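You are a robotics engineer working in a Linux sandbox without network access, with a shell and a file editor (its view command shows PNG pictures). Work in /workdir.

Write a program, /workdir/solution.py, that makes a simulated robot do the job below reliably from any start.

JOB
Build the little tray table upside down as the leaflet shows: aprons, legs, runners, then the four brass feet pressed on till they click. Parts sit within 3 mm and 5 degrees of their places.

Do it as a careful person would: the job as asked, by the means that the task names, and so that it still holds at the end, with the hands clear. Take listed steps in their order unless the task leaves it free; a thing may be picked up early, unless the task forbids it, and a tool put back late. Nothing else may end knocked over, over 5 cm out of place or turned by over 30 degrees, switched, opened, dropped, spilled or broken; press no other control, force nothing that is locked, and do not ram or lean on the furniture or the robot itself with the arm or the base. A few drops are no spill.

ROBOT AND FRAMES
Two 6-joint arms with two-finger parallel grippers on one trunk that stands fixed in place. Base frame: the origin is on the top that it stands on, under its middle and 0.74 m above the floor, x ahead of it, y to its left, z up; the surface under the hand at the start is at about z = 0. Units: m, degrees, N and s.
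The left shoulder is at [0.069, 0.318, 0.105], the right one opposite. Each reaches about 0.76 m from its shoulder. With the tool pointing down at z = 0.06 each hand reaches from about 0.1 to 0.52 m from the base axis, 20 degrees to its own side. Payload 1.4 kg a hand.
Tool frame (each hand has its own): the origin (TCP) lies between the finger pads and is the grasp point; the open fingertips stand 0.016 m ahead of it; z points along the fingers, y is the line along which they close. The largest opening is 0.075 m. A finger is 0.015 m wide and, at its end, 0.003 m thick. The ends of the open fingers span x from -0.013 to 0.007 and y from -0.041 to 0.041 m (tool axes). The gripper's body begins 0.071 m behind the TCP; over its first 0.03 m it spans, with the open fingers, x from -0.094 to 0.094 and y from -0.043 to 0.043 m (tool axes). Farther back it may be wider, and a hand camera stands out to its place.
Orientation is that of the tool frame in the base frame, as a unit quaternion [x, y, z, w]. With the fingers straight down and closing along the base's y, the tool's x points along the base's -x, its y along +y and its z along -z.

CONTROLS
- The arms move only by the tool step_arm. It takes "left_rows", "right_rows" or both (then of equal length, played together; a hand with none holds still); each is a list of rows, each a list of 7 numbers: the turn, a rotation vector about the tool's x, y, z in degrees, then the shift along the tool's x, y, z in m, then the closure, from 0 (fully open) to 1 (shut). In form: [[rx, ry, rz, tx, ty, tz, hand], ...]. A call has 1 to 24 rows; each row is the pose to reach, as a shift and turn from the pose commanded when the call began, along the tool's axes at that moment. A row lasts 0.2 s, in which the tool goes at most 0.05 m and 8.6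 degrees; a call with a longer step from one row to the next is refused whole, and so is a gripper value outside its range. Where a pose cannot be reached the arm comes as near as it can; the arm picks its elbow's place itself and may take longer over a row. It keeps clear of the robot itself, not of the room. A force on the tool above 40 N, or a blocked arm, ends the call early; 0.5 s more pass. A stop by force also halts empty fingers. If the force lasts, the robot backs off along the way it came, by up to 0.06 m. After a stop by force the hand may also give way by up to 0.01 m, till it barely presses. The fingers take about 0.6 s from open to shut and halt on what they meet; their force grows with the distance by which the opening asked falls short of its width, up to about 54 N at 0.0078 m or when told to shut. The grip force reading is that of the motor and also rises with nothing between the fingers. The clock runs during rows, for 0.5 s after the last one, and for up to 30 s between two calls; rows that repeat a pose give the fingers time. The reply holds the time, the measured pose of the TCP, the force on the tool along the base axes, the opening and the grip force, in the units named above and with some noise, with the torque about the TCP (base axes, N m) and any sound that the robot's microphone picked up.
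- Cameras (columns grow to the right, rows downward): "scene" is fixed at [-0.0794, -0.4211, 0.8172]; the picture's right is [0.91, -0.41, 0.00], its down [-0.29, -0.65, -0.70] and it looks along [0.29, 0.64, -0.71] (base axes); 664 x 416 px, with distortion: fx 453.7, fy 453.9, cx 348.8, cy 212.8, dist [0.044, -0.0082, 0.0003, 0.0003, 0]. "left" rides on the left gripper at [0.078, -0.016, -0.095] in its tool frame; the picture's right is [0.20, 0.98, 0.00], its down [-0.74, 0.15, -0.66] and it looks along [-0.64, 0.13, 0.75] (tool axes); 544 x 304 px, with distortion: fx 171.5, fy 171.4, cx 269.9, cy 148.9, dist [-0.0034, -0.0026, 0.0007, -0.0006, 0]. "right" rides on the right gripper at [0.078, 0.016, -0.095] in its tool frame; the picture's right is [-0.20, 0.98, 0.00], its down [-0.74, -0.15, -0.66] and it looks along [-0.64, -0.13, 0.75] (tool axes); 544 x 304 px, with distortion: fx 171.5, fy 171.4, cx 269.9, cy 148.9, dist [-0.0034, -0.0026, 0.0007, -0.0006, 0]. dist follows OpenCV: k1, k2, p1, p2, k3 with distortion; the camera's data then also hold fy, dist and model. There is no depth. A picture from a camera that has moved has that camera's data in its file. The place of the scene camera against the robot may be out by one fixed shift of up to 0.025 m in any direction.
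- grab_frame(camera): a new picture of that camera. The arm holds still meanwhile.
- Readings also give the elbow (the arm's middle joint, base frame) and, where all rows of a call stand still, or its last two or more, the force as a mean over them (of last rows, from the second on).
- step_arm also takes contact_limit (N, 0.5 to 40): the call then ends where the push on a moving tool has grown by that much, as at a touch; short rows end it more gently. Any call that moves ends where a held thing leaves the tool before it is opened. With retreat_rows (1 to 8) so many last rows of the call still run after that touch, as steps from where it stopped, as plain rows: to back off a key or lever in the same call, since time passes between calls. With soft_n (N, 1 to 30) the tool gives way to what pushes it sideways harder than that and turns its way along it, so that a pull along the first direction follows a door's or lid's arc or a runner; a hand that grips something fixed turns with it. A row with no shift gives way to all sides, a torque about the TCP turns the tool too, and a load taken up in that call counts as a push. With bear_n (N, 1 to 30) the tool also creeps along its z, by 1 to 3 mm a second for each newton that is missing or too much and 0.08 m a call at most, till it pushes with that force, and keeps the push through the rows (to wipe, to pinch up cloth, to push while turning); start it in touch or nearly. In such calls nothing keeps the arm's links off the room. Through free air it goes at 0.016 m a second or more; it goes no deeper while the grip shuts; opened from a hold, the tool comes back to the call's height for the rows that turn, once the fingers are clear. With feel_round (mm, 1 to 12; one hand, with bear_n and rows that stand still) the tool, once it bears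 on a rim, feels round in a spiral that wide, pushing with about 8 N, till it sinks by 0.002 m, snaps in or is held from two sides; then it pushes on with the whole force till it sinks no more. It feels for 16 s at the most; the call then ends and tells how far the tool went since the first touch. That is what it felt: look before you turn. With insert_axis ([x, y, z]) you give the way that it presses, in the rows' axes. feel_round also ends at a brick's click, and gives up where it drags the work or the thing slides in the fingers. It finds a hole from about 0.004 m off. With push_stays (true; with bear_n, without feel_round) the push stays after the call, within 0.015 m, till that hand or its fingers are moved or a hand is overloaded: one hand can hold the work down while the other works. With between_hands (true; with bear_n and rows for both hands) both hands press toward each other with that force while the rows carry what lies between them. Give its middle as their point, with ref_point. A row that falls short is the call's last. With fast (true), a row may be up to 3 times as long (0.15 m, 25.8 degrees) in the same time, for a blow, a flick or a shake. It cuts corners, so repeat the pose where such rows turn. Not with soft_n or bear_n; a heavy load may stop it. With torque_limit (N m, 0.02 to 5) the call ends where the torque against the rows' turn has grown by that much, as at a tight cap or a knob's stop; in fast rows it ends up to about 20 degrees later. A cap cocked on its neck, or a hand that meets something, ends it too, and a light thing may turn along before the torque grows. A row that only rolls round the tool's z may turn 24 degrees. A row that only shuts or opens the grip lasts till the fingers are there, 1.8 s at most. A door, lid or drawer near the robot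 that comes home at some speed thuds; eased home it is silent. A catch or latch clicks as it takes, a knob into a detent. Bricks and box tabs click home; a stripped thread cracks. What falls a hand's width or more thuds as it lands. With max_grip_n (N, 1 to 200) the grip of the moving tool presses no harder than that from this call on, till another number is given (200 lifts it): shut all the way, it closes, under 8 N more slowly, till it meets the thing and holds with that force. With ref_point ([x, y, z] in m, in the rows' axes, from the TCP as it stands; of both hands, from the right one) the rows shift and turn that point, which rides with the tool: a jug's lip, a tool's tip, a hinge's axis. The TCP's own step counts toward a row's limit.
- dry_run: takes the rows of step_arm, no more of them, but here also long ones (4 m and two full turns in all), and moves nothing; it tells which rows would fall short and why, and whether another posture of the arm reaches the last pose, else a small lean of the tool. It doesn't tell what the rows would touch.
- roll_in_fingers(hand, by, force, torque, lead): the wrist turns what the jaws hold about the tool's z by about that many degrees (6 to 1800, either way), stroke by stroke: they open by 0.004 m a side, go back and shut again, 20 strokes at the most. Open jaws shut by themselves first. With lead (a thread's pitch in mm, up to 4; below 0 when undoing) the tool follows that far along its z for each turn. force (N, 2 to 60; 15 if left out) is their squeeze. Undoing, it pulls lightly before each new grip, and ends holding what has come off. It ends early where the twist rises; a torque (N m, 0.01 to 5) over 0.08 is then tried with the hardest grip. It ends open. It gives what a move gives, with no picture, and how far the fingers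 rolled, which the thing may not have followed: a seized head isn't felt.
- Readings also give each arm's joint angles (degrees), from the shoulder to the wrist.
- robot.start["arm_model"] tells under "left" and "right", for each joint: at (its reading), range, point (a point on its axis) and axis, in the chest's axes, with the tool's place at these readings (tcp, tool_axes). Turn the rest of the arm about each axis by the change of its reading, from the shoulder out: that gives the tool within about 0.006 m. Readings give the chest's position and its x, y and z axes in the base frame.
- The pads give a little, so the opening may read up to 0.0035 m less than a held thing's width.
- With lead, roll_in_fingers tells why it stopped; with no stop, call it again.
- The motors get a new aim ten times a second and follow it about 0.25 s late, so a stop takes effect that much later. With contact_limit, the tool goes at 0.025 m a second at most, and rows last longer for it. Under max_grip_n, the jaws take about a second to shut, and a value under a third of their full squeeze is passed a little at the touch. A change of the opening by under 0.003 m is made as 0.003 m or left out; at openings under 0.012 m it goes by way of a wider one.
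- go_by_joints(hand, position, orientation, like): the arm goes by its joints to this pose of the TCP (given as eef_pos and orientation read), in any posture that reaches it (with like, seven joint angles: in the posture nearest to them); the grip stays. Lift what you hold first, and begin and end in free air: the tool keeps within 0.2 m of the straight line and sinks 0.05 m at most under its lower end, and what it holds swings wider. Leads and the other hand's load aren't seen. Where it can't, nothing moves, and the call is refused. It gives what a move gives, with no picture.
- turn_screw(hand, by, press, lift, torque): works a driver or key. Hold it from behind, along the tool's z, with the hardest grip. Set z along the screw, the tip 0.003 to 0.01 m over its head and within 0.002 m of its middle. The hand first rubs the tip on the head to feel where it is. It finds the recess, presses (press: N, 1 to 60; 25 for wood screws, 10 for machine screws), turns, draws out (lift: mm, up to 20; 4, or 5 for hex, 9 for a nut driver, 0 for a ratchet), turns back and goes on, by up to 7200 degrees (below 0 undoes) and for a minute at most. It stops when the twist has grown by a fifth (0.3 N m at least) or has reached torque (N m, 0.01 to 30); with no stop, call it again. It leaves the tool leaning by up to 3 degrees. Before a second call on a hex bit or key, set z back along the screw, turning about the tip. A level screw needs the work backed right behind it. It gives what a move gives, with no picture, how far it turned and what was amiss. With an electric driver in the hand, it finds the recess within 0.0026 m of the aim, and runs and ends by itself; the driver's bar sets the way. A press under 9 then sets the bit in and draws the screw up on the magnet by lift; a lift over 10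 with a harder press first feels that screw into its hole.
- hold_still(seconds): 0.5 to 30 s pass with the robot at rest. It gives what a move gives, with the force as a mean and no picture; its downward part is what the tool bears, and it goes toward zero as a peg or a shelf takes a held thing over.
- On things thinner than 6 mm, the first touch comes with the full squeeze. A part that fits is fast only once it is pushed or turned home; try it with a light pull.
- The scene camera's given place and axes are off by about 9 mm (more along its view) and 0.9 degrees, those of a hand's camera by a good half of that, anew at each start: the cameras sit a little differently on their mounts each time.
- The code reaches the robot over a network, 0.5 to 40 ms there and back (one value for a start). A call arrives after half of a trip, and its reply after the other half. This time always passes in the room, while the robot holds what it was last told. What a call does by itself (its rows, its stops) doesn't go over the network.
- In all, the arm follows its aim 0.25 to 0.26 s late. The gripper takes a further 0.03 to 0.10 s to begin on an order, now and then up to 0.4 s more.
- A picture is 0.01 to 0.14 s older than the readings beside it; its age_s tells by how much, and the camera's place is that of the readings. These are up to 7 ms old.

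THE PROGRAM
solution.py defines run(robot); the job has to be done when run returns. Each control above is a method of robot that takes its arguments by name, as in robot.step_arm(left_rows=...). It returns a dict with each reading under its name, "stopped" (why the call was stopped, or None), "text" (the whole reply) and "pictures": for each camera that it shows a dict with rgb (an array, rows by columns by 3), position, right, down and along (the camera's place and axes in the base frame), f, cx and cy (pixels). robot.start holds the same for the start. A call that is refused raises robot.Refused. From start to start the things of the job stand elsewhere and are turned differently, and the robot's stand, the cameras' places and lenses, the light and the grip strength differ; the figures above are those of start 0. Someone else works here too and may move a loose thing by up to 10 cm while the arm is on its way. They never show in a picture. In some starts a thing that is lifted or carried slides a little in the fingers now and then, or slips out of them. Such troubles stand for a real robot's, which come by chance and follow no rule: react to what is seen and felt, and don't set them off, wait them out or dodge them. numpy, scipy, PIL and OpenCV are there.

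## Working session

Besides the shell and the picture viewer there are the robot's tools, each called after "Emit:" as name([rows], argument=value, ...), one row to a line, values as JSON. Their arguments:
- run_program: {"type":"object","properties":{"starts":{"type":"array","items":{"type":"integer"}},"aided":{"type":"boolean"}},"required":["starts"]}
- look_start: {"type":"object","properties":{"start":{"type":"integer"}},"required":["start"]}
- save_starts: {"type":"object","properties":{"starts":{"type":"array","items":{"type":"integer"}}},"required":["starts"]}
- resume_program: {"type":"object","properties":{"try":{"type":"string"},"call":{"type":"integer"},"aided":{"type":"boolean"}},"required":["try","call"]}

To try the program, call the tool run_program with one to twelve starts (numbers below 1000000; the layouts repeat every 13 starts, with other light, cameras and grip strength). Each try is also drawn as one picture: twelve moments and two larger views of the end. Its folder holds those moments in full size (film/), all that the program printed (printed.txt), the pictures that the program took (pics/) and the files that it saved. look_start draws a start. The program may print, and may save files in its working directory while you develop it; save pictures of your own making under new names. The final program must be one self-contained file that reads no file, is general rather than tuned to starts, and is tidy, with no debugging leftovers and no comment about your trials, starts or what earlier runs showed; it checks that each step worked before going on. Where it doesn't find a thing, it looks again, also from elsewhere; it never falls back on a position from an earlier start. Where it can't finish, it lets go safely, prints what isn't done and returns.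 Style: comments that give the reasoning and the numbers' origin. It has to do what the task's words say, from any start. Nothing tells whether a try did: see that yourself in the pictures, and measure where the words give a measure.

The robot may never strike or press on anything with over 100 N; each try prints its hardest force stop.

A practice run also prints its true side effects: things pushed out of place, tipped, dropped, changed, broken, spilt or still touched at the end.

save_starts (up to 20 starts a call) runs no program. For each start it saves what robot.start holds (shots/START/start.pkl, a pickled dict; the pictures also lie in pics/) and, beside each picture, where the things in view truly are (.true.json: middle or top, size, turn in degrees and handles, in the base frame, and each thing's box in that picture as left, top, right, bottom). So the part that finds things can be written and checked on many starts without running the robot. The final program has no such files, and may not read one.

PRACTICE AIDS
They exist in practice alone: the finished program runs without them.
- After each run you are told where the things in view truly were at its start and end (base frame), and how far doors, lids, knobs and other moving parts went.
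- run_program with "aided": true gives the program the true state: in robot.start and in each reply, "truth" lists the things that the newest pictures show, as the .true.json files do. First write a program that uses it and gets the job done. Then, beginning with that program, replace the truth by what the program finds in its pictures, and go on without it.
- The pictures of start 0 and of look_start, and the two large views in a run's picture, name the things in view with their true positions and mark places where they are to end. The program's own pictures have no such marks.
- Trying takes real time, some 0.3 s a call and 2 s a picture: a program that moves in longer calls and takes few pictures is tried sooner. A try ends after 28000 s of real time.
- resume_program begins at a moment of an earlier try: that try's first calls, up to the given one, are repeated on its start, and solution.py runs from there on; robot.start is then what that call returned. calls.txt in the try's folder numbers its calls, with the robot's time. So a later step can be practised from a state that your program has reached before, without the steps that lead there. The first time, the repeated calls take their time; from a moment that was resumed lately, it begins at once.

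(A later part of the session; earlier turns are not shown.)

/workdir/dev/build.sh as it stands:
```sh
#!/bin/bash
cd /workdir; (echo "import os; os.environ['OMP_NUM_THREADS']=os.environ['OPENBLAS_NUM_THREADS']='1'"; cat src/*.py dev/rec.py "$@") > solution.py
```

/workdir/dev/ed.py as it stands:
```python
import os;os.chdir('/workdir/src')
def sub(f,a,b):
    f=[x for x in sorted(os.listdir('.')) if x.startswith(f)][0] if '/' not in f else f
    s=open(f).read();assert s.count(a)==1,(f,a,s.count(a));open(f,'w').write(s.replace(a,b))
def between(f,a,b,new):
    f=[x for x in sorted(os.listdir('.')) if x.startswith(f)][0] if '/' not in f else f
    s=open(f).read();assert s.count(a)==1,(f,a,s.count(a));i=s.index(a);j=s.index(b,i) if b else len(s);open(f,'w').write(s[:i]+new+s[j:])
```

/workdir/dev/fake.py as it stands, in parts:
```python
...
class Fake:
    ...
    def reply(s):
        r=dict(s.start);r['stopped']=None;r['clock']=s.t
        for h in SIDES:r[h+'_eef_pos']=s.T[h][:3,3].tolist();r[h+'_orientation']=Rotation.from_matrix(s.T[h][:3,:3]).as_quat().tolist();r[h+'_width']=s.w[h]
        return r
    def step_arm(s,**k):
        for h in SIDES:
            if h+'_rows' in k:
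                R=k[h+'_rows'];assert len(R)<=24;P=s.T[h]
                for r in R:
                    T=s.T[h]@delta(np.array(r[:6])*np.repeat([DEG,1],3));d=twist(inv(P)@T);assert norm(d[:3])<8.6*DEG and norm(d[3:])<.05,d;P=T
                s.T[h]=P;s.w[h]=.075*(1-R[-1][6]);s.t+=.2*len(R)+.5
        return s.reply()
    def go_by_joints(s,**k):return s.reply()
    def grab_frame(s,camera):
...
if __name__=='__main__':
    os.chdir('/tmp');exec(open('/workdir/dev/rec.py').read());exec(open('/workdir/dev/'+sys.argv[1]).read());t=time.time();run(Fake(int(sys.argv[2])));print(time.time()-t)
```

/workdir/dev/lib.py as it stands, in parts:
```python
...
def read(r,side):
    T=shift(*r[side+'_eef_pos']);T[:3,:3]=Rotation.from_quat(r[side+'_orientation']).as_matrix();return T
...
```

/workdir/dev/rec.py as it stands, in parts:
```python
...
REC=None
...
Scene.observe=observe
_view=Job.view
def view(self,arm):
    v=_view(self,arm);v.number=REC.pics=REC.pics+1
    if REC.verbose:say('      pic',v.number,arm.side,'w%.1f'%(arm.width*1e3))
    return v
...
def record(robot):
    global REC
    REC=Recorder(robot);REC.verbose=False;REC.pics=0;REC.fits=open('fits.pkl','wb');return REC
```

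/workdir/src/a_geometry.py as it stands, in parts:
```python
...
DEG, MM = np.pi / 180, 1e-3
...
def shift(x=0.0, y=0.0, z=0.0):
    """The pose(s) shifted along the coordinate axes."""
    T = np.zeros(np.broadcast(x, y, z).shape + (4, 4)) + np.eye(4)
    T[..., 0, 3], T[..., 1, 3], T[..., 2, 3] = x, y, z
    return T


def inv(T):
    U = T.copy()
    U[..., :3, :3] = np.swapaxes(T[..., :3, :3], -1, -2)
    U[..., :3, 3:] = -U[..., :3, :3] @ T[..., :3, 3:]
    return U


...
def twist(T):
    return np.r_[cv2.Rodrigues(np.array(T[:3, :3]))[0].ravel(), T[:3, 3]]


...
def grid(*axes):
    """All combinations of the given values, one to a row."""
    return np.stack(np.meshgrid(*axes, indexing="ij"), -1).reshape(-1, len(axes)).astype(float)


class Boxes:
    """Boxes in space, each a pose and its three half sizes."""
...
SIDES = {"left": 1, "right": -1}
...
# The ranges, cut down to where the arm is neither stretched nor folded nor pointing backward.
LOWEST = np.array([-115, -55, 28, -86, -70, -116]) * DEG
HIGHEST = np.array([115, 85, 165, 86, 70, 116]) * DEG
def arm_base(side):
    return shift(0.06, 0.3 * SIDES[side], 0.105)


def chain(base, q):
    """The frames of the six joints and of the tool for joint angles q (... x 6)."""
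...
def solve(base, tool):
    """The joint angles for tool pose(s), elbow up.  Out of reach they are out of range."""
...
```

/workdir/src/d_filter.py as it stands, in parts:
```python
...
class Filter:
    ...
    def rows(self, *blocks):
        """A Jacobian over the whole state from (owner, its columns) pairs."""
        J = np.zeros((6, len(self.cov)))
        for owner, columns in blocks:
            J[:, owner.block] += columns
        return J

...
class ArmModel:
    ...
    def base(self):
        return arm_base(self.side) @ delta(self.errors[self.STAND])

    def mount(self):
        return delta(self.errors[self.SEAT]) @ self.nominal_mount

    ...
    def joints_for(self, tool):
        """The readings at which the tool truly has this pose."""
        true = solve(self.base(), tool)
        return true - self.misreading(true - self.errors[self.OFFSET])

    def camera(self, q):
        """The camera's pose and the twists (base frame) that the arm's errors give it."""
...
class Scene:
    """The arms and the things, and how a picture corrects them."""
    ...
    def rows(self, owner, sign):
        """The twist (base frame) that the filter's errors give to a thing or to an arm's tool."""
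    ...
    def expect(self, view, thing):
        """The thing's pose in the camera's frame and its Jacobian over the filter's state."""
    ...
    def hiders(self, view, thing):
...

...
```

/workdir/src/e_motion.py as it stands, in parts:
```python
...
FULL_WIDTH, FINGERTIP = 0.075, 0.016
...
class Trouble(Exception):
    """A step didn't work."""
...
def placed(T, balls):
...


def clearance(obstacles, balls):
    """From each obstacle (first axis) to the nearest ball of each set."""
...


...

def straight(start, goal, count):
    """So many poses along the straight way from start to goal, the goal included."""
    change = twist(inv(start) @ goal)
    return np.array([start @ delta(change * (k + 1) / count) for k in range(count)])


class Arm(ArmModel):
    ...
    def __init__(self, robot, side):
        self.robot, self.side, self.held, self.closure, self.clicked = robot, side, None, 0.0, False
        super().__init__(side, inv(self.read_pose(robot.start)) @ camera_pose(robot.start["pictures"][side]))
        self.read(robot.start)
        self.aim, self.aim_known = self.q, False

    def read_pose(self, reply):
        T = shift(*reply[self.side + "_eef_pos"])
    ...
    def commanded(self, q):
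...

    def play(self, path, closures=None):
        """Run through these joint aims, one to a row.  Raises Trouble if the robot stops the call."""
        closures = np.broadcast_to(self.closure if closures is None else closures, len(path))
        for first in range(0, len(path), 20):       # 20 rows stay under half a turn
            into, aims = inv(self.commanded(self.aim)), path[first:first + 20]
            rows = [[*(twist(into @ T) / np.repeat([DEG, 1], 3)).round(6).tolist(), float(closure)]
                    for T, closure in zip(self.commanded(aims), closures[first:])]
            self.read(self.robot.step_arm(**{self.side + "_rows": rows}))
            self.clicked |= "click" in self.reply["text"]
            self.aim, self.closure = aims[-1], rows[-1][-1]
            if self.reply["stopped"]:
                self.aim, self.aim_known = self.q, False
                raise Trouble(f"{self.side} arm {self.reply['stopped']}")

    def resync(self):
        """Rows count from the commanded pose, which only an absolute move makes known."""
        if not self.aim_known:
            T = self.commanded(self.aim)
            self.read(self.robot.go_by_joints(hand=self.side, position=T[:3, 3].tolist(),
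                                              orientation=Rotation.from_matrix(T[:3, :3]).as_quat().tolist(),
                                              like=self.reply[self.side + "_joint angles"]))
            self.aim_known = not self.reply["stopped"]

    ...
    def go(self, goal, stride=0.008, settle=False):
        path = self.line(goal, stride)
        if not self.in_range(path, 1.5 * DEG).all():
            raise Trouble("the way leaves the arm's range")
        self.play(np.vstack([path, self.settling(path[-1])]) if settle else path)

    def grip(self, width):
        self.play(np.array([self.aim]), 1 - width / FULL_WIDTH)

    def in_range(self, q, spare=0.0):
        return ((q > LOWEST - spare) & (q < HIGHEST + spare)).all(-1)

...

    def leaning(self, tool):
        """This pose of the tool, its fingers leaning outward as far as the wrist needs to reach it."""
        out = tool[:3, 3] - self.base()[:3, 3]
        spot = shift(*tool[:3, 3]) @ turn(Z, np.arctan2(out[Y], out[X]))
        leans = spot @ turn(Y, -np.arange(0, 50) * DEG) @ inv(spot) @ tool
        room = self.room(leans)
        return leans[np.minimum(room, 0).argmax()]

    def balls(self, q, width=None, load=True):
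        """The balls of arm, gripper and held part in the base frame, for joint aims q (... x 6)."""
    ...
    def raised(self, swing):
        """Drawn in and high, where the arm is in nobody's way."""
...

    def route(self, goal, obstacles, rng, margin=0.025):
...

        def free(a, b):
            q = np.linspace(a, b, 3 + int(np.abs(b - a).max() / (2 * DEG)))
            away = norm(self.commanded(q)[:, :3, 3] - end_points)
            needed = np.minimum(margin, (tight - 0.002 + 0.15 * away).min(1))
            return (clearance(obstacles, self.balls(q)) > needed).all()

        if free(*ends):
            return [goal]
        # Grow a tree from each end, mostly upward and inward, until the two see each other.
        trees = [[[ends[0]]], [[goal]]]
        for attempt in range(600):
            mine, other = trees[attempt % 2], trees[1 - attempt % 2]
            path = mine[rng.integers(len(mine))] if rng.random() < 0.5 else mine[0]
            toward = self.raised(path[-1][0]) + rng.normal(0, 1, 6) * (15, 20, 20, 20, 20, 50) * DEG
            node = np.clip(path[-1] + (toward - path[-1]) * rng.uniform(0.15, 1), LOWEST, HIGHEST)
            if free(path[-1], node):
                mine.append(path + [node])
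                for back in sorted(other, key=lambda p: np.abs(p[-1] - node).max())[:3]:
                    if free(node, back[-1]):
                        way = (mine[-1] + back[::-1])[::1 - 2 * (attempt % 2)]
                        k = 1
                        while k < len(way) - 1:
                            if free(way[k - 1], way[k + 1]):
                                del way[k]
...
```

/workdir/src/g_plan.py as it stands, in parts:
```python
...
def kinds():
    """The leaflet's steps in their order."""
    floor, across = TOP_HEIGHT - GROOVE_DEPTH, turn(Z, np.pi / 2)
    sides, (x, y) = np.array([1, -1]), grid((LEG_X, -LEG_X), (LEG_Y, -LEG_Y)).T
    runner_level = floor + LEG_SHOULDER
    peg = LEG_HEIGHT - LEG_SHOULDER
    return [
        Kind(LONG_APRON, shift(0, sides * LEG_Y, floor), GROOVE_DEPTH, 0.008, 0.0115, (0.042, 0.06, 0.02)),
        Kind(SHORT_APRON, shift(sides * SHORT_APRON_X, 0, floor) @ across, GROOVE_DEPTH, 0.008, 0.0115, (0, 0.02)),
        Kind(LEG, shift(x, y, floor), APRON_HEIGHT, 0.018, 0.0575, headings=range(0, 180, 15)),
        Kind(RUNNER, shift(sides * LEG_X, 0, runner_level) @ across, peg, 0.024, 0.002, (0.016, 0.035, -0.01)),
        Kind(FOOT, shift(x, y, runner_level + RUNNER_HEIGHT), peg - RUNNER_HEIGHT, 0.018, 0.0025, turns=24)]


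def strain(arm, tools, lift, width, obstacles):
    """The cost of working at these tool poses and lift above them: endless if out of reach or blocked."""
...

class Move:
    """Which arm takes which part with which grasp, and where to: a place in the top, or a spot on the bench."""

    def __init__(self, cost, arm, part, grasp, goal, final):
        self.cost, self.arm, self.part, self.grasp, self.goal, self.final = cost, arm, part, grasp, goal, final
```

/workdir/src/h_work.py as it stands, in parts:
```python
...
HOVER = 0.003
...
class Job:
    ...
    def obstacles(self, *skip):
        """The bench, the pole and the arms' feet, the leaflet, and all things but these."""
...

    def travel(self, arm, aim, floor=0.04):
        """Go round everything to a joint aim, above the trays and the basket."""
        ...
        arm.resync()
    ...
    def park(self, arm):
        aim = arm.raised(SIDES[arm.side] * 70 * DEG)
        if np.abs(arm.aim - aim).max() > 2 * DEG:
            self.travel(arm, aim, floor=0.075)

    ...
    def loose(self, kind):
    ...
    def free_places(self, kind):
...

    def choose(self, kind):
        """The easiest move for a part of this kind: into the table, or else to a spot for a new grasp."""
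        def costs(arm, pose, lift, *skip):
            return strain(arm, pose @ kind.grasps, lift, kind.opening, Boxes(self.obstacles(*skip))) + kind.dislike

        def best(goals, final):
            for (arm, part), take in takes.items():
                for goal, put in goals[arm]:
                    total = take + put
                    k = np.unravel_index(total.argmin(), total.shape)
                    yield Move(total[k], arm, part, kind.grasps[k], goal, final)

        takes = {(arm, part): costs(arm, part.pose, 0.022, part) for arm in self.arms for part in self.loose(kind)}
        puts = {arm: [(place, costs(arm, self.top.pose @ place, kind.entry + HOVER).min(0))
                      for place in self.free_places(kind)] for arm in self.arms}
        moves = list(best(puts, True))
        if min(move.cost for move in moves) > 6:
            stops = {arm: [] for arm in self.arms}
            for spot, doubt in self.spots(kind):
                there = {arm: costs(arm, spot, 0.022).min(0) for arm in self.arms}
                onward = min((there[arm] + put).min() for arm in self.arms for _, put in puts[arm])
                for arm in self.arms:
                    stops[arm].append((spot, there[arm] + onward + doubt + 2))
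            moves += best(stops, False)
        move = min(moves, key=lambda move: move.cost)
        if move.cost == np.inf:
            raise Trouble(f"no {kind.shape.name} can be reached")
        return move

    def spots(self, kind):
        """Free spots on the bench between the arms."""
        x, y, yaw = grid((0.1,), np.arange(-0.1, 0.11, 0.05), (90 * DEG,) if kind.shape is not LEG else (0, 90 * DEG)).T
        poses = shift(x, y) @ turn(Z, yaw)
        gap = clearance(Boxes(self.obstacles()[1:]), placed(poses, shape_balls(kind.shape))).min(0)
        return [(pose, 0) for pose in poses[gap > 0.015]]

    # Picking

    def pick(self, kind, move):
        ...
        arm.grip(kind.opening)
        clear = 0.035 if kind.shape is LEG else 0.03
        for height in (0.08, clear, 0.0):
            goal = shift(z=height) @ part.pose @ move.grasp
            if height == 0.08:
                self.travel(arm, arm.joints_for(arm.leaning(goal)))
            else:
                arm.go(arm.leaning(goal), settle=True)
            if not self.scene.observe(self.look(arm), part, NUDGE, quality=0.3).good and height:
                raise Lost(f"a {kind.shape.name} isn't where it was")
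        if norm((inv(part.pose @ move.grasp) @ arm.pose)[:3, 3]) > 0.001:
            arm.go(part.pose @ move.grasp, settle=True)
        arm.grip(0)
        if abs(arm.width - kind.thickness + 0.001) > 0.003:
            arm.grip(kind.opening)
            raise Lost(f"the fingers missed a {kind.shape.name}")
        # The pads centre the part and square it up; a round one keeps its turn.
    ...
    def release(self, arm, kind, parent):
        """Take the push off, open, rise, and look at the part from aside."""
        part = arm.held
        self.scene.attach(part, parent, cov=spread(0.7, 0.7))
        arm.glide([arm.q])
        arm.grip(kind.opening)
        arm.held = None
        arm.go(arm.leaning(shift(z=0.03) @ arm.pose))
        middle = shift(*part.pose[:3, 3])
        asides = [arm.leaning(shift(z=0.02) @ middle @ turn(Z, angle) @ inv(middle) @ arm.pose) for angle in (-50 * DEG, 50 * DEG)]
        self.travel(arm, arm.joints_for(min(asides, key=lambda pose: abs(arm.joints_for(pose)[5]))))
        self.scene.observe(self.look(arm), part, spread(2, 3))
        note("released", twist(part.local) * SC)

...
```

```bash
cd /workdir/dev && python - <<'EOF'
from ed import *
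sub('a_','[-115, -55, 28,','[-115, -55, 37,')
sub('e_','''def straight(start, goal, count):''','''# The robot stops short where these balls of the gripper would meet its columns, their foot plates
# or the pole, each taken as a rod with a radius (mapped with dry_run, good to about 1 cm).
GUARDS = np.array([(-23, 0, -47, 82), (92, 0, -85, 34)]) * MM
TRUNK = Boxes([(shift(0.06, y), (0, 0, 0.095)) for y in (0.3, -0.3)]
              + [(shift(0.07, y), (0, 0.082, 0.061)) for y in (0.3, -0.3)] + [(shift(), (0, 0, 0.2))])
TRUNK_RADII = np.array([0.044, 0.044, 0, 0, 0.03])


def straight(start, goal, count):''')
sub('e_','''        self.aim, self.aim_known = self.q, False

    def read_pose''','''        self.aim, self.aim_known, self.caution = self.q, False, 0.005

    def read_pose''')
sub('e_','''            if self.reply["stopped"]:
                self.aim, self.aim_known = self.q, False
                raise Trouble(f"{self.side} arm {self.reply['stopped']}")
''','''            if self.reply["stopped"] or "out of reach" in self.reply["text"]:
                self.aim, self.aim_known = self.q, False
                self.caution += 0.004 * ("robot's body" in self.reply["text"])
                raise Trouble(f"the {self.side} arm stopped short: {self.reply['stopped'] or 'out of reach'}")
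''')
sub('e_','''        if not self.in_range(path, 1.5 * DEG).all():
''','''        if self.slack(path).min() < min(-2 * DEG, self.slack(self.aim) - DEG):
''')
between('e_','    def in_range(','    def leaning(','''    def slack(self, q):
        """How far joint aims keep from the joints' ends, the trunk and the swing axis (rad, at 0.25 m a rad)."""
        frames = chain(arm_base(self.side), q)
        trunk = np.moveaxis(clearance(TRUNK, placed(frames[-1], GUARDS)), 0, -1) - TRUNK_RADII - self.caution
        wrist_out = (inv(frames[0]) @ frames[-2])[..., X, 3:] - 0.06
        return np.concatenate([q - LOWEST, HIGHEST - q, trunk / 0.25, wrist_out / 0.25], -1).min(-1)

    def room(self, tools):
        """The slack at true poses of the tool; the wrist must be in range truly as well as by its reading."""
        true = solve(self.base(), tools)
        return np.minimum(self.slack(true - self.errors[self.OFFSET]), (HIGHEST - np.abs(true))[..., 3:].min(-1))

''')
sub('e_','''
        def free(a, b):''','''        least = min(0, self.slack(ends).min()) - 0.5 * DEG

        def free(a, b):''')
sub('e_','return (clearance(obstacles, self.balls(q)) > needed).all()','return self.slack(q).min() > least and (clearance(obstacles, self.balls(q)) > needed).all()')
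sub('h_','aim = arm.raised(SIDES[arm.side] * 70 * DEG)','aim = np.array([90 * SIDES[arm.side], -5, 80, 80, 0, 0]) * DEG')
sub('h_','''        self.travel(arm, arm.joints_for(min(asides, key=lambda pose: abs(arm.joints_for(pose)[5]))))
''','''        self.travel(arm, arm.joints_for(max(asides, key=lambda pose: min(arm.room(pose), 0) - 0.01 * abs(arm.joints_for(pose)[5]))))
''')
sub('h_','x, y, yaw = grid((0.1,), np.arange(-0.1, 0.11, 0.05)','x, y, yaw = grid((0.1, 0.13, 0.16), np.arange(-0.1, 0.11, 0.05)')
sub('h_','quality=0.3).good and height','quality=0.2).good and height')
sub('/workdir/dev/rec.py','''_view=Job.view''','''_fit=Scene.fit
def fit(self,view,thing,extra=0.0):
    f=_fit(self,view,thing,extra)
    if REC and REC.verbose:pickle.dump(dict(view=view.number,name=thing.shape.name,parent=type(thing.parent).__name__,expected=self.expect(view,thing)[0],cov=f.cov,loose=bool(np.any(extra)),hiders=[(np.float32(a),b) for a,b in self.hiders(view,thing).boxes],mount=view.arm.mount(),width=view.width,quality=f.quality,pose=f.pose,camera=view.arm.camera(view.q)[0]),REC.inputs);REC.inputs.flush()
    return f
Scene.fit=fit
_view=Job.view''')
sub('/workdir/dev/rec.py',"REC.pics=0;","REC.pics=0;REC.inputs=open('inputs.pkl','wb');")
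EOF
time python p1.py 0 1 2 3 4 5 6 7 8 9 10 11 12 | cut -c1-330
```

```text
0 2 lo l0.9 t5 | lo l1.3 t10 | sh r0.8 t-5 | sh l4.1 t-20 | le l0.1 t-10 | le l0.2 t-5 | le l0.5 t-10 | le l1.1 t15 | ru l0.4 t5 | ru l0.4 t5 | fo l1.3 t5 | fo l1.3 t5 | fo l1.4 t5 | fo l1.4 t10
1 2 lo r0.9 t5 | lo r1.5 t10 | sh r0.7 t-5 | sh l2.8 t25 | le l0.1 t-5 | le l0.1 t-5 | le l0.3 t0 | le l0.6 t10 | ru l0.4 t5 | ru l0.9 t10 | fo l1.3 t5 | fo l2.2 t10 | fo l2.2 t5 | fo l3.1 t-15
2 3 lo r0.7 t-5 | lo r0.7 t-5 | sh r0.8 t-5 | sh r0.8 t-5 | le l0.8 t-20 | le r1.0 t15 | le r2.3 t25 | le* l2.4 t-5 | le r0.3 t0 | ru r0.4 t-10 | ru r0.6 t5 | fo r1.3 t-10 | fo l2.5 t20 | fo r2.9 t25 | fo r3.9 t25
3 2 lo l1.2 t10 | lo l1.5 t0 | sh l0.9 t5 | sh l1.0 t5 | le l0.1 t-5 | le l0.3 t0 | le l0.6 t10 | le l1.3 t15 | ru l0.4 t5 | ru l0.5 t5 | fo l1.2 t5 | fo l1.3 t5 | fo l1.4 t10 | fo l2.3 t10
4 3 lo r0.7 t-5 | lo r0.8 t-5 | sh r0.7 t-5 | sh r1.8 t0 | le l0.6 t-15 | le l1.0 t-20 | le r1.1 t15 | le r4.0 t30 | ru r0.7 t-10 | ru r2.2 t0 | fo r1.3 t-10 | fo r1.5 t-10 | fo r2.0 t-15 | fo* l7.5 t-5 | fo r3.1 t10
5 2 lo r0.9 t0 | lo r1.5 t15 | sh r0.8 t-5 | sh l2.7 t25 | le l0.1 t-5 | le l0.2 t-5 | le l0.3 t5 | le l0.6 t10 | ru l0.6 t5 | ru l0.9 t10 | fo l1.3 t5 | fo l2.2 t5 | fo l2.3 t-15 | fo l2.6 t15
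6 0 lo r0.7 t-5 | lo r1.5 t-15 | sh r0.7 t-5 | no short apron can be reached
7 2 lo r0.8 t0 | lo r1.5 t15 | sh r0.7 t-5 | sh l1.9 t15 | le l0.0 t-5 | le l0.1 t-10 | le l0.3 t5 | le l0.6 t10 | ru l0.5 t5 | ru l1.7 t20 | fo l1.2 t-10 | fo l2.2 t5 | fo l2.2 t5 | fo l2.6 t15
8 2 lo l0.9 t5 | lo l1.3 t10 | sh l1.9 t5 | sh l1.0 t5 | le l0.2 t-5 | le l0.3 t0 | le l0.6 t10 | le l1.1 t-15 | ru l0.7 t5 | ru l0.8 t10 | fo l1.3 t5 | fo l1.3 t5 | fo l1.4 t10 | fo l1.4 t5
9 1 lo l0.8 t0 | lo r4.5 t25 | sh l0.7 t-5 | sh l0.8 t0 | le l0.2 t-5 | le l0.2 t0 | le l0.5 t5 | le l1.8 t-10 | ru l0.5 t5 | ru l0.6 t5 | fo l1.2 t5 | fo l1.2 t5 | fo l1.7 t10 | fo l2.7 t10
10 1 lo r0.8 t0 | lo r1.5 t10 | sh r1.0 t-5 | sh l3.5 t30 | le l0.1 t-5 | le l0.1 t-5 | le l0.3 t5 | le l0.6 t10 | ru l0.4 t5 | ru l0.7 t10 | fo l1.2 t-15 | fo l2.2 t10 | fo l2.5 t15 | fo l4.2 t-20
11 2 lo l0.9 t5 | lo l1.3 t5 | sh l0.9 t0 | sh l1.0 t5 | le l0.1 t-5 | le l0.3 t0 | le l0.6 t-10 | le l1.2 t15 | ru l0.5 t5 | ru l0.8 t5 | fo l1.3 t5 | fo l1.3 t5 | fo l2.2 t10 | fo l2.3 t5
12 1 lo l1.0 t5 | lo l1.4 t10 | sh l0.9 t5 | sh l1.1 t5 | le l0.1 t-5 | le l0.3 t0 | le l0.6 t-10 | le l1.2 t15 | ru l0.4 t5 | ru l0.7 t5 | fo l1.3 t5 | fo l1.3 t5 | fo l2.2 t10 | fo l2.3 t10
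real	0m22.808s
user	0m22.159s
sys	0m0.456s
```

```bash
cd /workdir/dev && python - <<'EOF'
from ed import *
sub('e_',"self.aim, self.aim_known, self.caution = self.q, False, 0.005","self.aim, self.aim_known, self.refused = self.q, False, np.zeros((0, 6))")
between('e_','    def play(','    def resync(','''    def rows(self, path, closure):
        """The rows of a call that runs through these joint aims."""
        changes = [twist(T) / np.repeat([DEG, 1], 3) for T in inv(self.commanded(self.aim)) @ self.commanded(path)]
        return {self.side + "_rows": [[*change.round(6).tolist(), float(closure)] for change in changes]}

    def play(self, path):
        """Run through these joint aims, one to a row.  Raises Trouble if the robot stops short."""
        for first in range(0, len(path), 20):       # 20 rows stay under half a turn
            aims = path[first:first + 20]
            self.read(self.robot.step_arm(**self.rows(aims, self.closure)))
            self.clicked |= "click" in self.reply["text"]
            self.aim = aims[-1]
            if self.reply["stopped"] or "out of reach" in self.reply["text"]:
                if not self.reply["stopped"]:
                    self.refused = np.vstack([self.refused, self.q])
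                self.aim, self.aim_known = self.q, False
                raise Trouble(f"the {self.side} arm stopped short ({self.reply['stopped'] or 'out of reach'})")

    def accepts(self, tool):
        """Close to the trunk, ask the robot whether it would go to this true pose, and remember a no."""
        q = self.joints_for(tool)
        if self.trunk_gaps(q).min() > 0.02:
            return True
        self.resync()
        above, inward = self.raised(q[0]), q + np.array([0, -0.4, 0.8, -0.4, 0, 0]) * DEG      # 3 mm to spare
        path = np.vstack([np.linspace(self.aim, above, 8), np.linspace(above, inward, 8)])
        if "fall short" not in self.robot.dry_run(**self.rows(path, self.closure))["text"]:
            return True
        self.refused = np.vstack([self.refused, q])
        return False

''')
sub('e_','''        self.play(np.array([self.aim]), 1 - width / FULL_WIDTH)
''','''        self.closure = 1 - width / FULL_WIDTH
        self.play(np.array([self.aim]))
''')
sub('e_',"if self.slack(path).min() < min(-2 * DEG, self.slack(self.aim) - DEG):","if (self.slacks(path) < np.minimum(0, self.slacks(self.aim)) - 2 * DEG).any():")
between('e_','    def slack(','    def leaning(','''    def trunk_gaps(self, q):
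        return np.moveaxis(clearance(TRUNK, placed(self.commanded(q), GUARDS)), 0, -1) - TRUNK_RADII

    def slacks(self, q):
        """How far joint aims keep from each limit, in rad; a gap of 1 cm counts as a degree.

        The limits are the joints' ends, the trunk, the swing axis under the wrist, and refused aims.
        """
        frames = chain(arm_base(self.side), q)
        gaps = np.concatenate([self.trunk_gaps(q) + 0.015, (inv(frames[0]) @ frames[-2])[..., X, 3:] - 0.04], -1)
        refused = np.abs(q[..., None, :] - self.refused).max(-1) - 3 * DEG
        return np.concatenate([q - LOWEST, HIGHEST - q, gaps * DEG / 0.01, refused], -1)

    def room(self, tools):
        """The least slack at true poses of the tool; the wrist must be in range truly as well as by its reading."""
        true = solve(self.base(), tools)
        return np.minimum(self.slacks(true - self.errors[self.OFFSET]).min(-1), (HIGHEST - np.abs(true))[..., 3:].min(-1))

''')
sub('e_',"least = min(0, self.slack(ends).min()) - 0.5 * DEG","least = np.minimum(2 * DEG, self.slacks(ends).min(0)) - 0.2 * DEG")
sub('e_',"self.slack(q).min() > least and","(self.slacks(q) > least).all() and")
sub('e_',"LOWEST, HIGHEST)\n            if free","LOWEST + 3 * DEG, HIGHEST - 3 * DEG)\n            if free")
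sub('g_',"0.008, 0.0115, (0, 0.02)),","0.008, 0.0115, (0, 0.02, 0.036, -0.02)),")
between('g_','class Move:',None,'''class Move:
    """Which arm takes which part with which grasp, and where to: a place in the top, or a spot on the bench."""

    def __init__(self, cost, arm, part, grasp, goal, final, last_tool):
        self.cost, self.arm, self.part, self.grasp, self.goal, self.final = cost, arm, part, grasp, goal, final
        self.tools = [part.pose @ grasp, last_tool]


''')
between('h_','    def choose(','    def spots(','''    def choose(self, kind):
        """The easiest move for a part of this kind that the robot accepts."""
        while True:
            move = self.easiest(kind)
            if move.cost == np.inf:
                raise Trouble(f"no {kind.shape.name} can be reached")
            if all(move.arm.accepts(tool) for tool in move.tools):
                return move

    def easiest(self, kind):
        """A move into the table, or, if that is much harder, to a spot on the bench for a new grasp."""
        def costs(arm, pose, lift, *skip):
            return strain(arm, pose @ kind.grasps, lift, kind.opening, Boxes(self.obstacles(*skip))) + kind.dislike

        def best(goals, frame, final):
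            for (arm, part), take in takes.items():
                for goal, put in goals[arm]:
                    k = (take.min(0) + put.min(0)).argmin()
                    first, last = take[:, k].argmin(), put[:, k].argmin()
                    yield Move(take[first, k] + put[last, k], arm, part, kind.grasps[first, k], goal, final,
                               frame @ goal @ kind.grasps[last, k])

        takes = {(arm, part): costs(arm, part.pose, 0.022, part) for arm in self.arms for part in self.loose(kind)}
        puts = {arm: [(place, costs(arm, self.top.pose @ place, kind.entry + HOVER))
                      for place in self.free_places(kind)] for arm in self.arms}
        moves = list(best(puts, self.top.pose, True))
        if min(move.cost for move in moves) > 6:
            stops = {arm: [] for arm in self.arms}
            for spot, doubt in self.spots(kind):
                there = {arm: costs(arm, spot, 0.022) for arm in self.arms}
                onward = min((there[arm].min(0) + put.min(0)).min() for arm in self.arms for _, put in puts[arm])
                for arm in self.arms:
                    stops[arm].append((spot, there[arm] + onward + doubt + 2))
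            moves += best(stops, np.eye(4), False)
        return min(moves, key=lambda move: move.cost)

''')
sub('h_','''for angle in (-50 * DEG, 50 * DEG)]''','''for angle in (-50 * DEG, 50 * DEG)]''')
sub('h_',"min(arm.room(pose), 0) - 0.01","min(arm.room(pose), 2 * DEG) - 0.01")
sub('/workdir/dev/fake.py',"    def go_by_joints","    def dry_run(s,**k):print('dry');return dict(text='ok')\n    def go_by_joints")
EOF
grep -n "closures\|in_range" ../src/* x2.py; time python p1.py 2 4 6 9 | cut -c1-330; bash build.sh dev/x2.py
```

```text
2 3 lo r0.7 t-5 | lo r0.9 t-10 | sh r0.8 t-5 | sh r1.0 t-10 | le l0.8 t-20 | le r1.0 t15 | le r2.2 t25 | le* l2.8 t-5 | le r0.5 t-5 | ru r0.7 t-15 | ru r0.8 t5 | fo r1.3 t-10 | fo l2.5 t20 | fo r2.9 t25 | fo r4.0 t25
dry
dry
4 3 lo r0.8 t-5 | lo r1.0 t-10 | sh r0.7 t-5 | sh r1.7 t-5 | le l0.6 t-15 | le l1.0 t-20 | le r1.1 t15 | le r4.1 t-25 | ru r0.8 t-10 | ru r2.2 t0 | fo r1.3 t-10 | fo r1.5 t-10 | fo r2.0 t-15 | fo* l7.9 t-5 | fo r3.3 t5
dry
6 2 lo r0.9 t-5 | lo r1.7 t-15 | sh r0.7 t-5 | sh r2.5 t-10 | le r0.3 t5 | le r0.8 t10 | le l1.6 t-15 | le r3.4 t-15 | ru r0.6 t-10 | ru r5.0 t10 | fo r1.1 t-10 | fo r2.3 t-5 | fo l2.8 t-20 | fo r4.2 t10
dry
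dry
9 1 lo l0.8 t0 | lo l2.7 t5 | sh l0.8 t-5 | sh l1.1 t-5 | le l0.2 t-5 | le l0.2 t0 | le l0.8 t5 | le l1.6 t-10 | ru l0.5 t5 | ru l0.9 t5 | fo l1.2 t5 | fo l1.2 t5 | fo l1.7 t10 | fo l2.7 t10
real	0m9.962s
user	0m9.573s
sys	0m0.341s
```

Emit:
run_program(starts=[13,14,15,18,19,22], aided=true)

```text
start 13: the program ran to its end; ended at 726 s after 445 calls; force stops 0; side effects: none; picture: runs/013_start13/film.png
truly, at the start (base frame, m): tray table top middle [0.295, 0.228, 0.009], turned -95.0 degrees; long apron middle [0.36, -0.065, 0.021], turned -90.0 degrees; short apron middle [0.458, -0.07, 0.016], turned 81.0 degrees; foot runner middle [0.208, 0.591, 0.019], turned 93.0 degrees; long apron middle [0.405, -0.065, 0.021], turned -90.0 degrees; short apron middle [0.315, -0.065, 0.021], turned -90.0 degrees; foot runner middle [0.214, -0.099, 0.019], turned 106.0 degrees; forked leg middle [0.375, 0.65, 0.064], turned -90.0 degrees; forked leg middle [0.375, 0.58, 0.064], turned -90.0 degrees; forked leg middle [0.375, 0.51, 0.064], turned -90.0 degrees; forked leg middle [0.375, 0.44, 0.064], turned -90.0 degrees; brass foot middle [0.258, 0.63, 0.012], turned -22.0 degrees; brass foot middle [0.325, 0.559, 0.012], turned 100.0 degrees; brass foot middle [0.202, 0.42, 0.012], turned 34.0 degrees; brass foot middle [0.32, 0.44, 0.012], turned -120.0 degrees; patchwork cloth middle [0.329, -0.333, 0.024], its own corners [[0.332, -0.345, 0.006], [0.3, -0.449, 0.006], [0.359, -0.296, 0.031], [0.298, -0.28, 0.014]], 15% lying open
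truly, at the end (base frame, m): tray table top middle [0.295, 0.228, 0.009], turned -95.0 degrees; long apron middle [0.361, 0.223, 0.027], turned -94.0 degrees; short apron middle [0.303, 0.335, 0.027], turned 176.0 degrees; foot runner middle [0.301, 0.309, 0.113], turned -4.0 degrees; long apron middle [0.229, 0.233, 0.027], turned -95.0 degrees; short apron middle [0.286, 0.12, 0.027], turned -5.0 degrees; foot runner middle [0.288, 0.146, 0.113], turned 175.0 degrees; forked leg middle [0.236, 0.315, 0.07], turned 86.0 degrees; forked leg middle [0.222, 0.151, 0.07], turned -95.0 degrees; forked leg middle [0.368, 0.304, 0.07], turned 86.0 degrees; forked leg middle [0.354, 0.14, 0.07], turned 85.0 degrees; brass foot middle [0.368, 0.304, 0.126], turned -124.0 degrees; brass foot middle [0.236, 0.315, 0.126], turned -4.0 degrees; brass foot middle [0.354, 0.14, 0.126], turned 70.0 degrees; brass foot middle [0.222, 0.151, 0.126], turned -80.0 degrees; leg tray middle [0.31, 0.545, 0.012], turned -90.0 degrees

start 14: the program ran to its end; ended at 77 s after 53 calls; force stops 0; side effects: none; picture: runs/013_start14/film.png
truly, at the start (base frame, m): tray table top middle [0.297, 0.127, 0.009], turned -95.0 degrees; long apron middle [0.367, -0.171, 0.021], turned -93.0 degrees; short apron middle [0.277, -0.166, 0.021], turned -93.0 degrees; foot runner middle [0.268, 0.491, 0.011], turned -89.0 degrees; long apron middle [0.412, -0.174, 0.021], turned -93.0 degrees; short apron middle [0.322, -0.168, 0.021], turned -93.0 degrees; foot runner middle [0.196, -0.12, 0.019], turned 81.0 degrees; forked leg middle [0.375, 0.55, 0.064], turned -90.0 degrees; forked leg middle [0.375, 0.48, 0.064], turned -90.0 degrees; forked leg middle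 [0.375, 0.41, 0.064], turned -90.0 degrees; forked leg middle [0.375, 0.34, 0.064], turned -90.0 degrees; brass foot middle [0.301, 0.608, 0.007], turned 86.0 degrees; brass foot middle [0.165, 0.39, 0.007], turned -131.0 degrees; brass foot middle [0.34, 0.448, 0.012], turned -93.0 degrees; patchwork cloth middle [0.329, -0.433, 0.024], its own corners [[0.332, -0.445, 0.006], [0.3, -0.549, 0.006], [0.359, -0.396, 0.031], [0.298, -0.38, 0.014]], 15% lying open; apron tray middle [0.317, -0.168, 0.008], turned -93.0 degrees
truly, at the end (base frame, m): tray table top middle [0.297, 0.127, 0.009], turned -95.0 degrees; long apron middle [0.367, -0.171, 0.021], turned -93.0 degrees; short apron middle [0.277, -0.166, 0.021], turned -93.0 degrees; foot runner middle [0.268, 0.491, 0.011], turned -89.0 degrees; long apron middle [0.412, -0.174, 0.021], turned -93.0 degrees; short apron middle [0.322, -0.168, 0.021], turned -93.0 degrees; foot runner middle [0.196, -0.12, 0.019], turned 81.0 degrees; forked leg middle [0.375, 0.55, 0.064], turned -90.0 degrees; forked leg middle [0.375, 0.48, 0.064], turned -90.0 degrees; forked leg middle [0.375, 0.41, 0.064], turned -90.0 degrees; forked leg middle [0.375, 0.34, 0.064], turned -90.0 degrees; brass foot middle [0.301, 0.608, 0.007], turned 86.0 degrees; brass foot middle [0.165, 0.39, 0.007], turned -131.0 degrees; brass foot middle [0.34, 0.448, 0.012], turned -93.0 degrees; apron tray middle [0.317, -0.168, 0.008], turned -93.0 degrees; patchwork cloth middle [0.329, -0.433, 0.024], its own corners [[0.332, -0.445, 0.006], [0.3, -0.549, 0.006], [0.359, -0.396, 0.031], [0.298, -0.38, 0.014]], 15% lying open
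TROUBLE a long apron isn't where it was

start 15: the program ran to its end; ended at 375 s after 222 calls; force stops 0; side effects: soban leg3 is still touched; picture: runs/013_start15/film.png
truly, at the start (base frame, m): tray table top middle [0.315, -0.204, 0.009], turned -12.0 degrees; long apron middle [0.36, -0.465, 0.021], turned -90.0 degrees; short apron middle [0.27, -0.465, 0.021], turned -90.0 degrees; foot runner middle [0.163, 0.016, 0.017], turned 54.0 degrees; long apron middle [0.405, -0.465, 0.021], turned -90.0 degrees; short apron middle [0.475, -0.461, 0.016], turned -89.0 degrees; foot runner middle [0.163, -0.474, 0.017], turned 157.0 degrees; forked leg middle [0.367, 0.251, 0.064], turned -90.0 degrees; forked leg middle [0.367, 0.181, 0.064], turned -90.0 degrees; forked leg middle [0.368, 0.111, 0.064], turned -90.0 degrees; forked leg middle [0.368, 0.041, 0.064], turned -90.0 degrees; brass foot middle [0.404, 0.245, 0.012], turned 163.0 degrees; brass foot middle [0.328, 0.093, 0.012], turned -5.0 degrees; brass foot middle [0.313, 0.19, 0.012], turned -62.0 degrees; brass foot middle [0.464, 0.066, 0.007], turned 39.0 degrees; apron tray middle [0.31, -0.465, 0.008], turned -90.0 degrees
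truly, at the end (base frame, m): tray table top middle [0.315, -0.204, 0.009], turned -12.0 degrees; long apron middle [0.329, -0.14, 0.027], turned -11.0 degrees; short apron middle [0.421, -0.226, 0.027], turned 78.0 degrees; foot runner middle [0.162, 0.016, 0.017], turned 54.0 degrees; long apron middle [0.301, -0.269, 0.027], turned -12.0 degrees; short apron middle [0.209, -0.182, 0.027], turned -102.0 degrees; foot runner middle [0.163, -0.473, 0.017], turned 157.0 degrees; forked leg middle [0.248, -0.123, 0.07], turned -11.0 degrees; forked leg middle [0.367, 0.181, 0.064], turned -90.0 degrees; forked leg middle [0.368, 0.111, 0.064], turned -90.0 degrees; forked leg middle [0.407, -0.156, 0.077], turned 171.0 degrees; brass foot middle [0.403, 0.245, 0.012], turned 163.0 degrees; brass foot middle [0.328, 0.093, 0.012], turned -5.0 degrees; brass foot middle [0.313, 0.19, 0.012], turned -62.0 degrees; brass foot middle [0.464, 0.066, 0.007], turned 39.0 degrees; tray table leaflet middle [0.592, -0.102, 0.133], turned -88.0 degrees
TROUBLE a leg won't go in

start 18: the program ran to its end; ended at 312 s after 194 calls; force stops 0; side effects: soban leg3 is still touched; picture: runs/013_start18/film.png
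truly, at the start (base frame, m): tray table top middle [0.295, 0.13, 0.009], turned -90.0 degrees; long apron middle [0.36, -0.165, 0.021], turned -90.0 degrees; short apron middle [0.27, -0.165, 0.021], turned -90.0 degrees; foot runner middle [0.222, 0.423, 0.017], turned 3.0 degrees; long apron middle [0.405, -0.165, 0.021], turned -90.0 degrees; short apron middle [0.315, -0.165, 0.021], turned -90.0 degrees; foot runner middle [0.171, -0.036, 0.018], turned 170.0 degrees; forked leg middle [0.375, 0.55, 0.064], turned -90.0 degrees; forked leg middle [0.375, 0.48, 0.064], turned -90.0 degrees; forked leg middle [0.375, 0.41, 0.064], turned -90.0 degrees; forked leg middle [0.375, 0.34, 0.064], turned -90.0 degrees; brass foot middle [0.474, 0.447, 0.007], turned 92.0 degrees; brass foot middle [0.28, 0.363, 0.012], turned 137.0 degrees; brass foot middle [0.469, 0.374, 0.007], turned -176.0 degrees; patchwork cloth middle [0.329, -0.433, 0.024], its own corners [[0.332, -0.445, 0.006], [0.3, -0.549, 0.006], [0.359, -0.396, 0.031], [0.298, -0.38, 0.014]], 15% lying open; apron tray middle [0.31, -0.165, 0.008], turned -90.0 degrees
truly, at the end (base frame, m): tray table top middle [0.295, 0.13, 0.009], turned -90.0 degrees; long apron middle [0.361, 0.13, 0.027], turned -90.0 degrees; short apron middle [0.295, 0.238, 0.027], turned 0.0 degrees; foot runner middle [0.222, 0.423, 0.017], turned 3.0 degrees; long apron middle [0.229, 0.13, 0.027], turned -90.0 degrees; short apron middle [0.295, 0.022, 0.027], turned 180.0 degrees; foot runner middle [0.174, -0.02, 0.006], turned 179.0 degrees; forked leg middle [0.375, 0.55, 0.064], turned -90.0 degrees; forked leg middle [0.375, 0.48, 0.064], turned -90.0 degrees; forked leg middle [0.375, 0.41, 0.064], turned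 -90.0 degrees; forked leg middle [0.361, 0.211, 0.076], turned 87.0 degrees; brass foot middle [0.474, 0.447, 0.007], turned 92.0 degrees; brass foot middle [0.28, 0.363, 0.012], turned 137.0 degrees; brass foot middle [0.469, 0.374, 0.007], turned -176.0 degrees; tray table leaflet middle [0.577, 0.089, 0.133], turned -93.0 degrees; leg tray middle [0.31, 0.445, 0.012], turned -90.0 degrees
TROUBLE a leg won't go in

start 19: the program ran to its end; ended at 636 s after 381 calls; force stops 0; side effects: soban foot2 is still touched; picture: runs/013_start19/film.png
truly, at the start (base frame, m): tray table top middle [0.26, -0.239, 0.009], turned -179.0 degrees; long apron middle [0.313, -0.526, 0.021], turned -88.0 degrees; foot runner middle [0.212, 0.095, 0.016], turned 64.0 degrees; long apron middle [0.358, -0.524, 0.021], turned -88.0 degrees; short apron middle [0.268, -0.528, 0.021], turned -88.0 degrees; foot runner middle [0.143, -0.517, 0.019], turned -68.0 degrees; forked leg middle [0.325, 0.2, 0.064], turned -90.0 degrees; forked leg middle [0.325, 0.13, 0.064], turned -90.0 degrees; forked leg middle [0.325, 0.06, 0.064], turned -90.0 degrees; forked leg middle [0.325, -0.01, 0.064], turned -90.0 degrees; brass foot middle [0.277, 0.215, 0.012], turned -69.0 degrees; brass foot middle [0.119, 0.126, 0.007], turned 20.0 degrees; brass foot middle [0.376, -0.017, 0.012], turned 50.0 degrees; brass foot middle [0.384, -0.098, 0.007], turned -165.0 degrees; tray table leaflet middle [0.554, -0.196, 0.133], turned -91.0 degrees; leg tray middle [0.26, 0.095, 0.012], turned -90.0 degrees
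truly, at the end (base frame, m): tray table top middle [0.26, -0.241, 0.009], turned -179.0 degrees; long apron middle [0.259, -0.174, 0.027], turned 1.0 degrees; short apron middle [0.152, -0.242, 0.027], turned 91.0 degrees; foot runner middle [0.178, -0.242, 0.113], turned 91.0 degrees; long apron middle [0.26, -0.306, 0.027], turned 1.0 degrees; short apron middle [0.367, -0.239, 0.027], turned 91.0 degrees; foot runner middle [0.342, -0.236, 0.113], turned -89.0 degrees; forked leg middle [0.178, -0.308, 0.07], turned 1.0 degrees; forked leg middle [0.176, -0.176, 0.07], turned -179.0 degrees; forked leg middle [0.342, -0.303, 0.07], turned -179.0 degrees; forked leg middle [0.34, -0.171, 0.07], turned -179.0 degrees; brass foot middle [0.277, 0.215, 0.012], turned -69.0 degrees; brass foot middle [0.119, 0.126, 0.007], turned 20.0 degrees; brass foot middle [0.342, -0.171, 0.135], turned -179.0 degrees; brass foot middle [0.384, -0.098, 0.007], turned -165.0 degrees; tray table leaflet middle [0.554, -0.196, 0.133], turned -91.0 degrees
TROUBLE a foot won't go in

start 22: the program ran to its end; ended at 750 s after 457 calls; force stops 0; side effects: none; picture: runs/013_start22/film.png
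truly, at the start (base frame, m): tray table top middle [0.245, 0.28, 0.009], turned -90.0 degrees; long apron middle [0.317, -0.025, 0.021], turned -92.0 degrees; short apron middle [0.227, -0.022, 0.021], turned -92.0 degrees; foot runner middle [0.121, 0.607, 0.019], turned 166.0 degrees; long apron middle [0.362, -0.027, 0.021], turned -92.0 degrees; short apron middle [0.272, -0.023, 0.021], turned -92.0 degrees; foot runner middle [0.143, -0.07, 0.019], turned 92.0 degrees; forked leg middle [0.31, 0.687, 0.064], turned -88.0 degrees; forked leg middle [0.313, 0.617, 0.064], turned -88.0 degrees; forked leg middle [0.316, 0.547, 0.064], turned -88.0 degrees; forked leg middle [0.319, 0.477, 0.064], turned -88.0 degrees; brass foot middle [0.194, 0.683, 0.012], turned 127.0 degrees; brass foot middle [0.272, 0.561, 0.012], turned 155.0 degrees; brass foot middle [0.276, 0.596, 0.012], turned 174.0 degrees; brass foot middle [0.426, 0.534, 0.007], turned 7.0 degrees; tray table leaflet middle [0.533, 0.223, 0.133], turned -92.0 degrees
truly, at the end (base frame, m): tray table top middle [0.245, 0.28, 0.009], turned -90.0 degrees; long apron middle [0.311, 0.279, 0.027], turned 90.0 degrees; short apron middle [0.245, 0.172, 0.027], turned 0.0 degrees; foot runner middle [0.246, 0.197, 0.113], turned 0.0 degrees; long apron middle [0.179, 0.279, 0.027], turned 90.0 degrees; short apron middle [0.245, 0.388, 0.027], turned 0.0 degrees; foot runner middle [0.245, 0.362, 0.113], turned -180.0 degrees; forked leg middle [0.18, 0.362, 0.07], turned 90.0 degrees; forked leg middle [0.18, 0.197, 0.07], turned 90.0 degrees; forked leg middle [0.311, 0.197, 0.07], turned 90.0 degrees; forked leg middle [0.311, 0.362, 0.07], turned 90.0 degrees; brass foot middle [0.18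, 0.197, 0.126], turned 15.0 degrees; brass foot middle [0.311, 0.362, 0.126], turned 60.0 degrees; brass foot middle [0.311, 0.197, 0.126], turned 75.0 degrees; brass foot middle [0.18, 0.362, 0.126], turned -28.0 degrees; leg tray middle [0.25, 0.579, 0.012], turned -88.0 degrees
```

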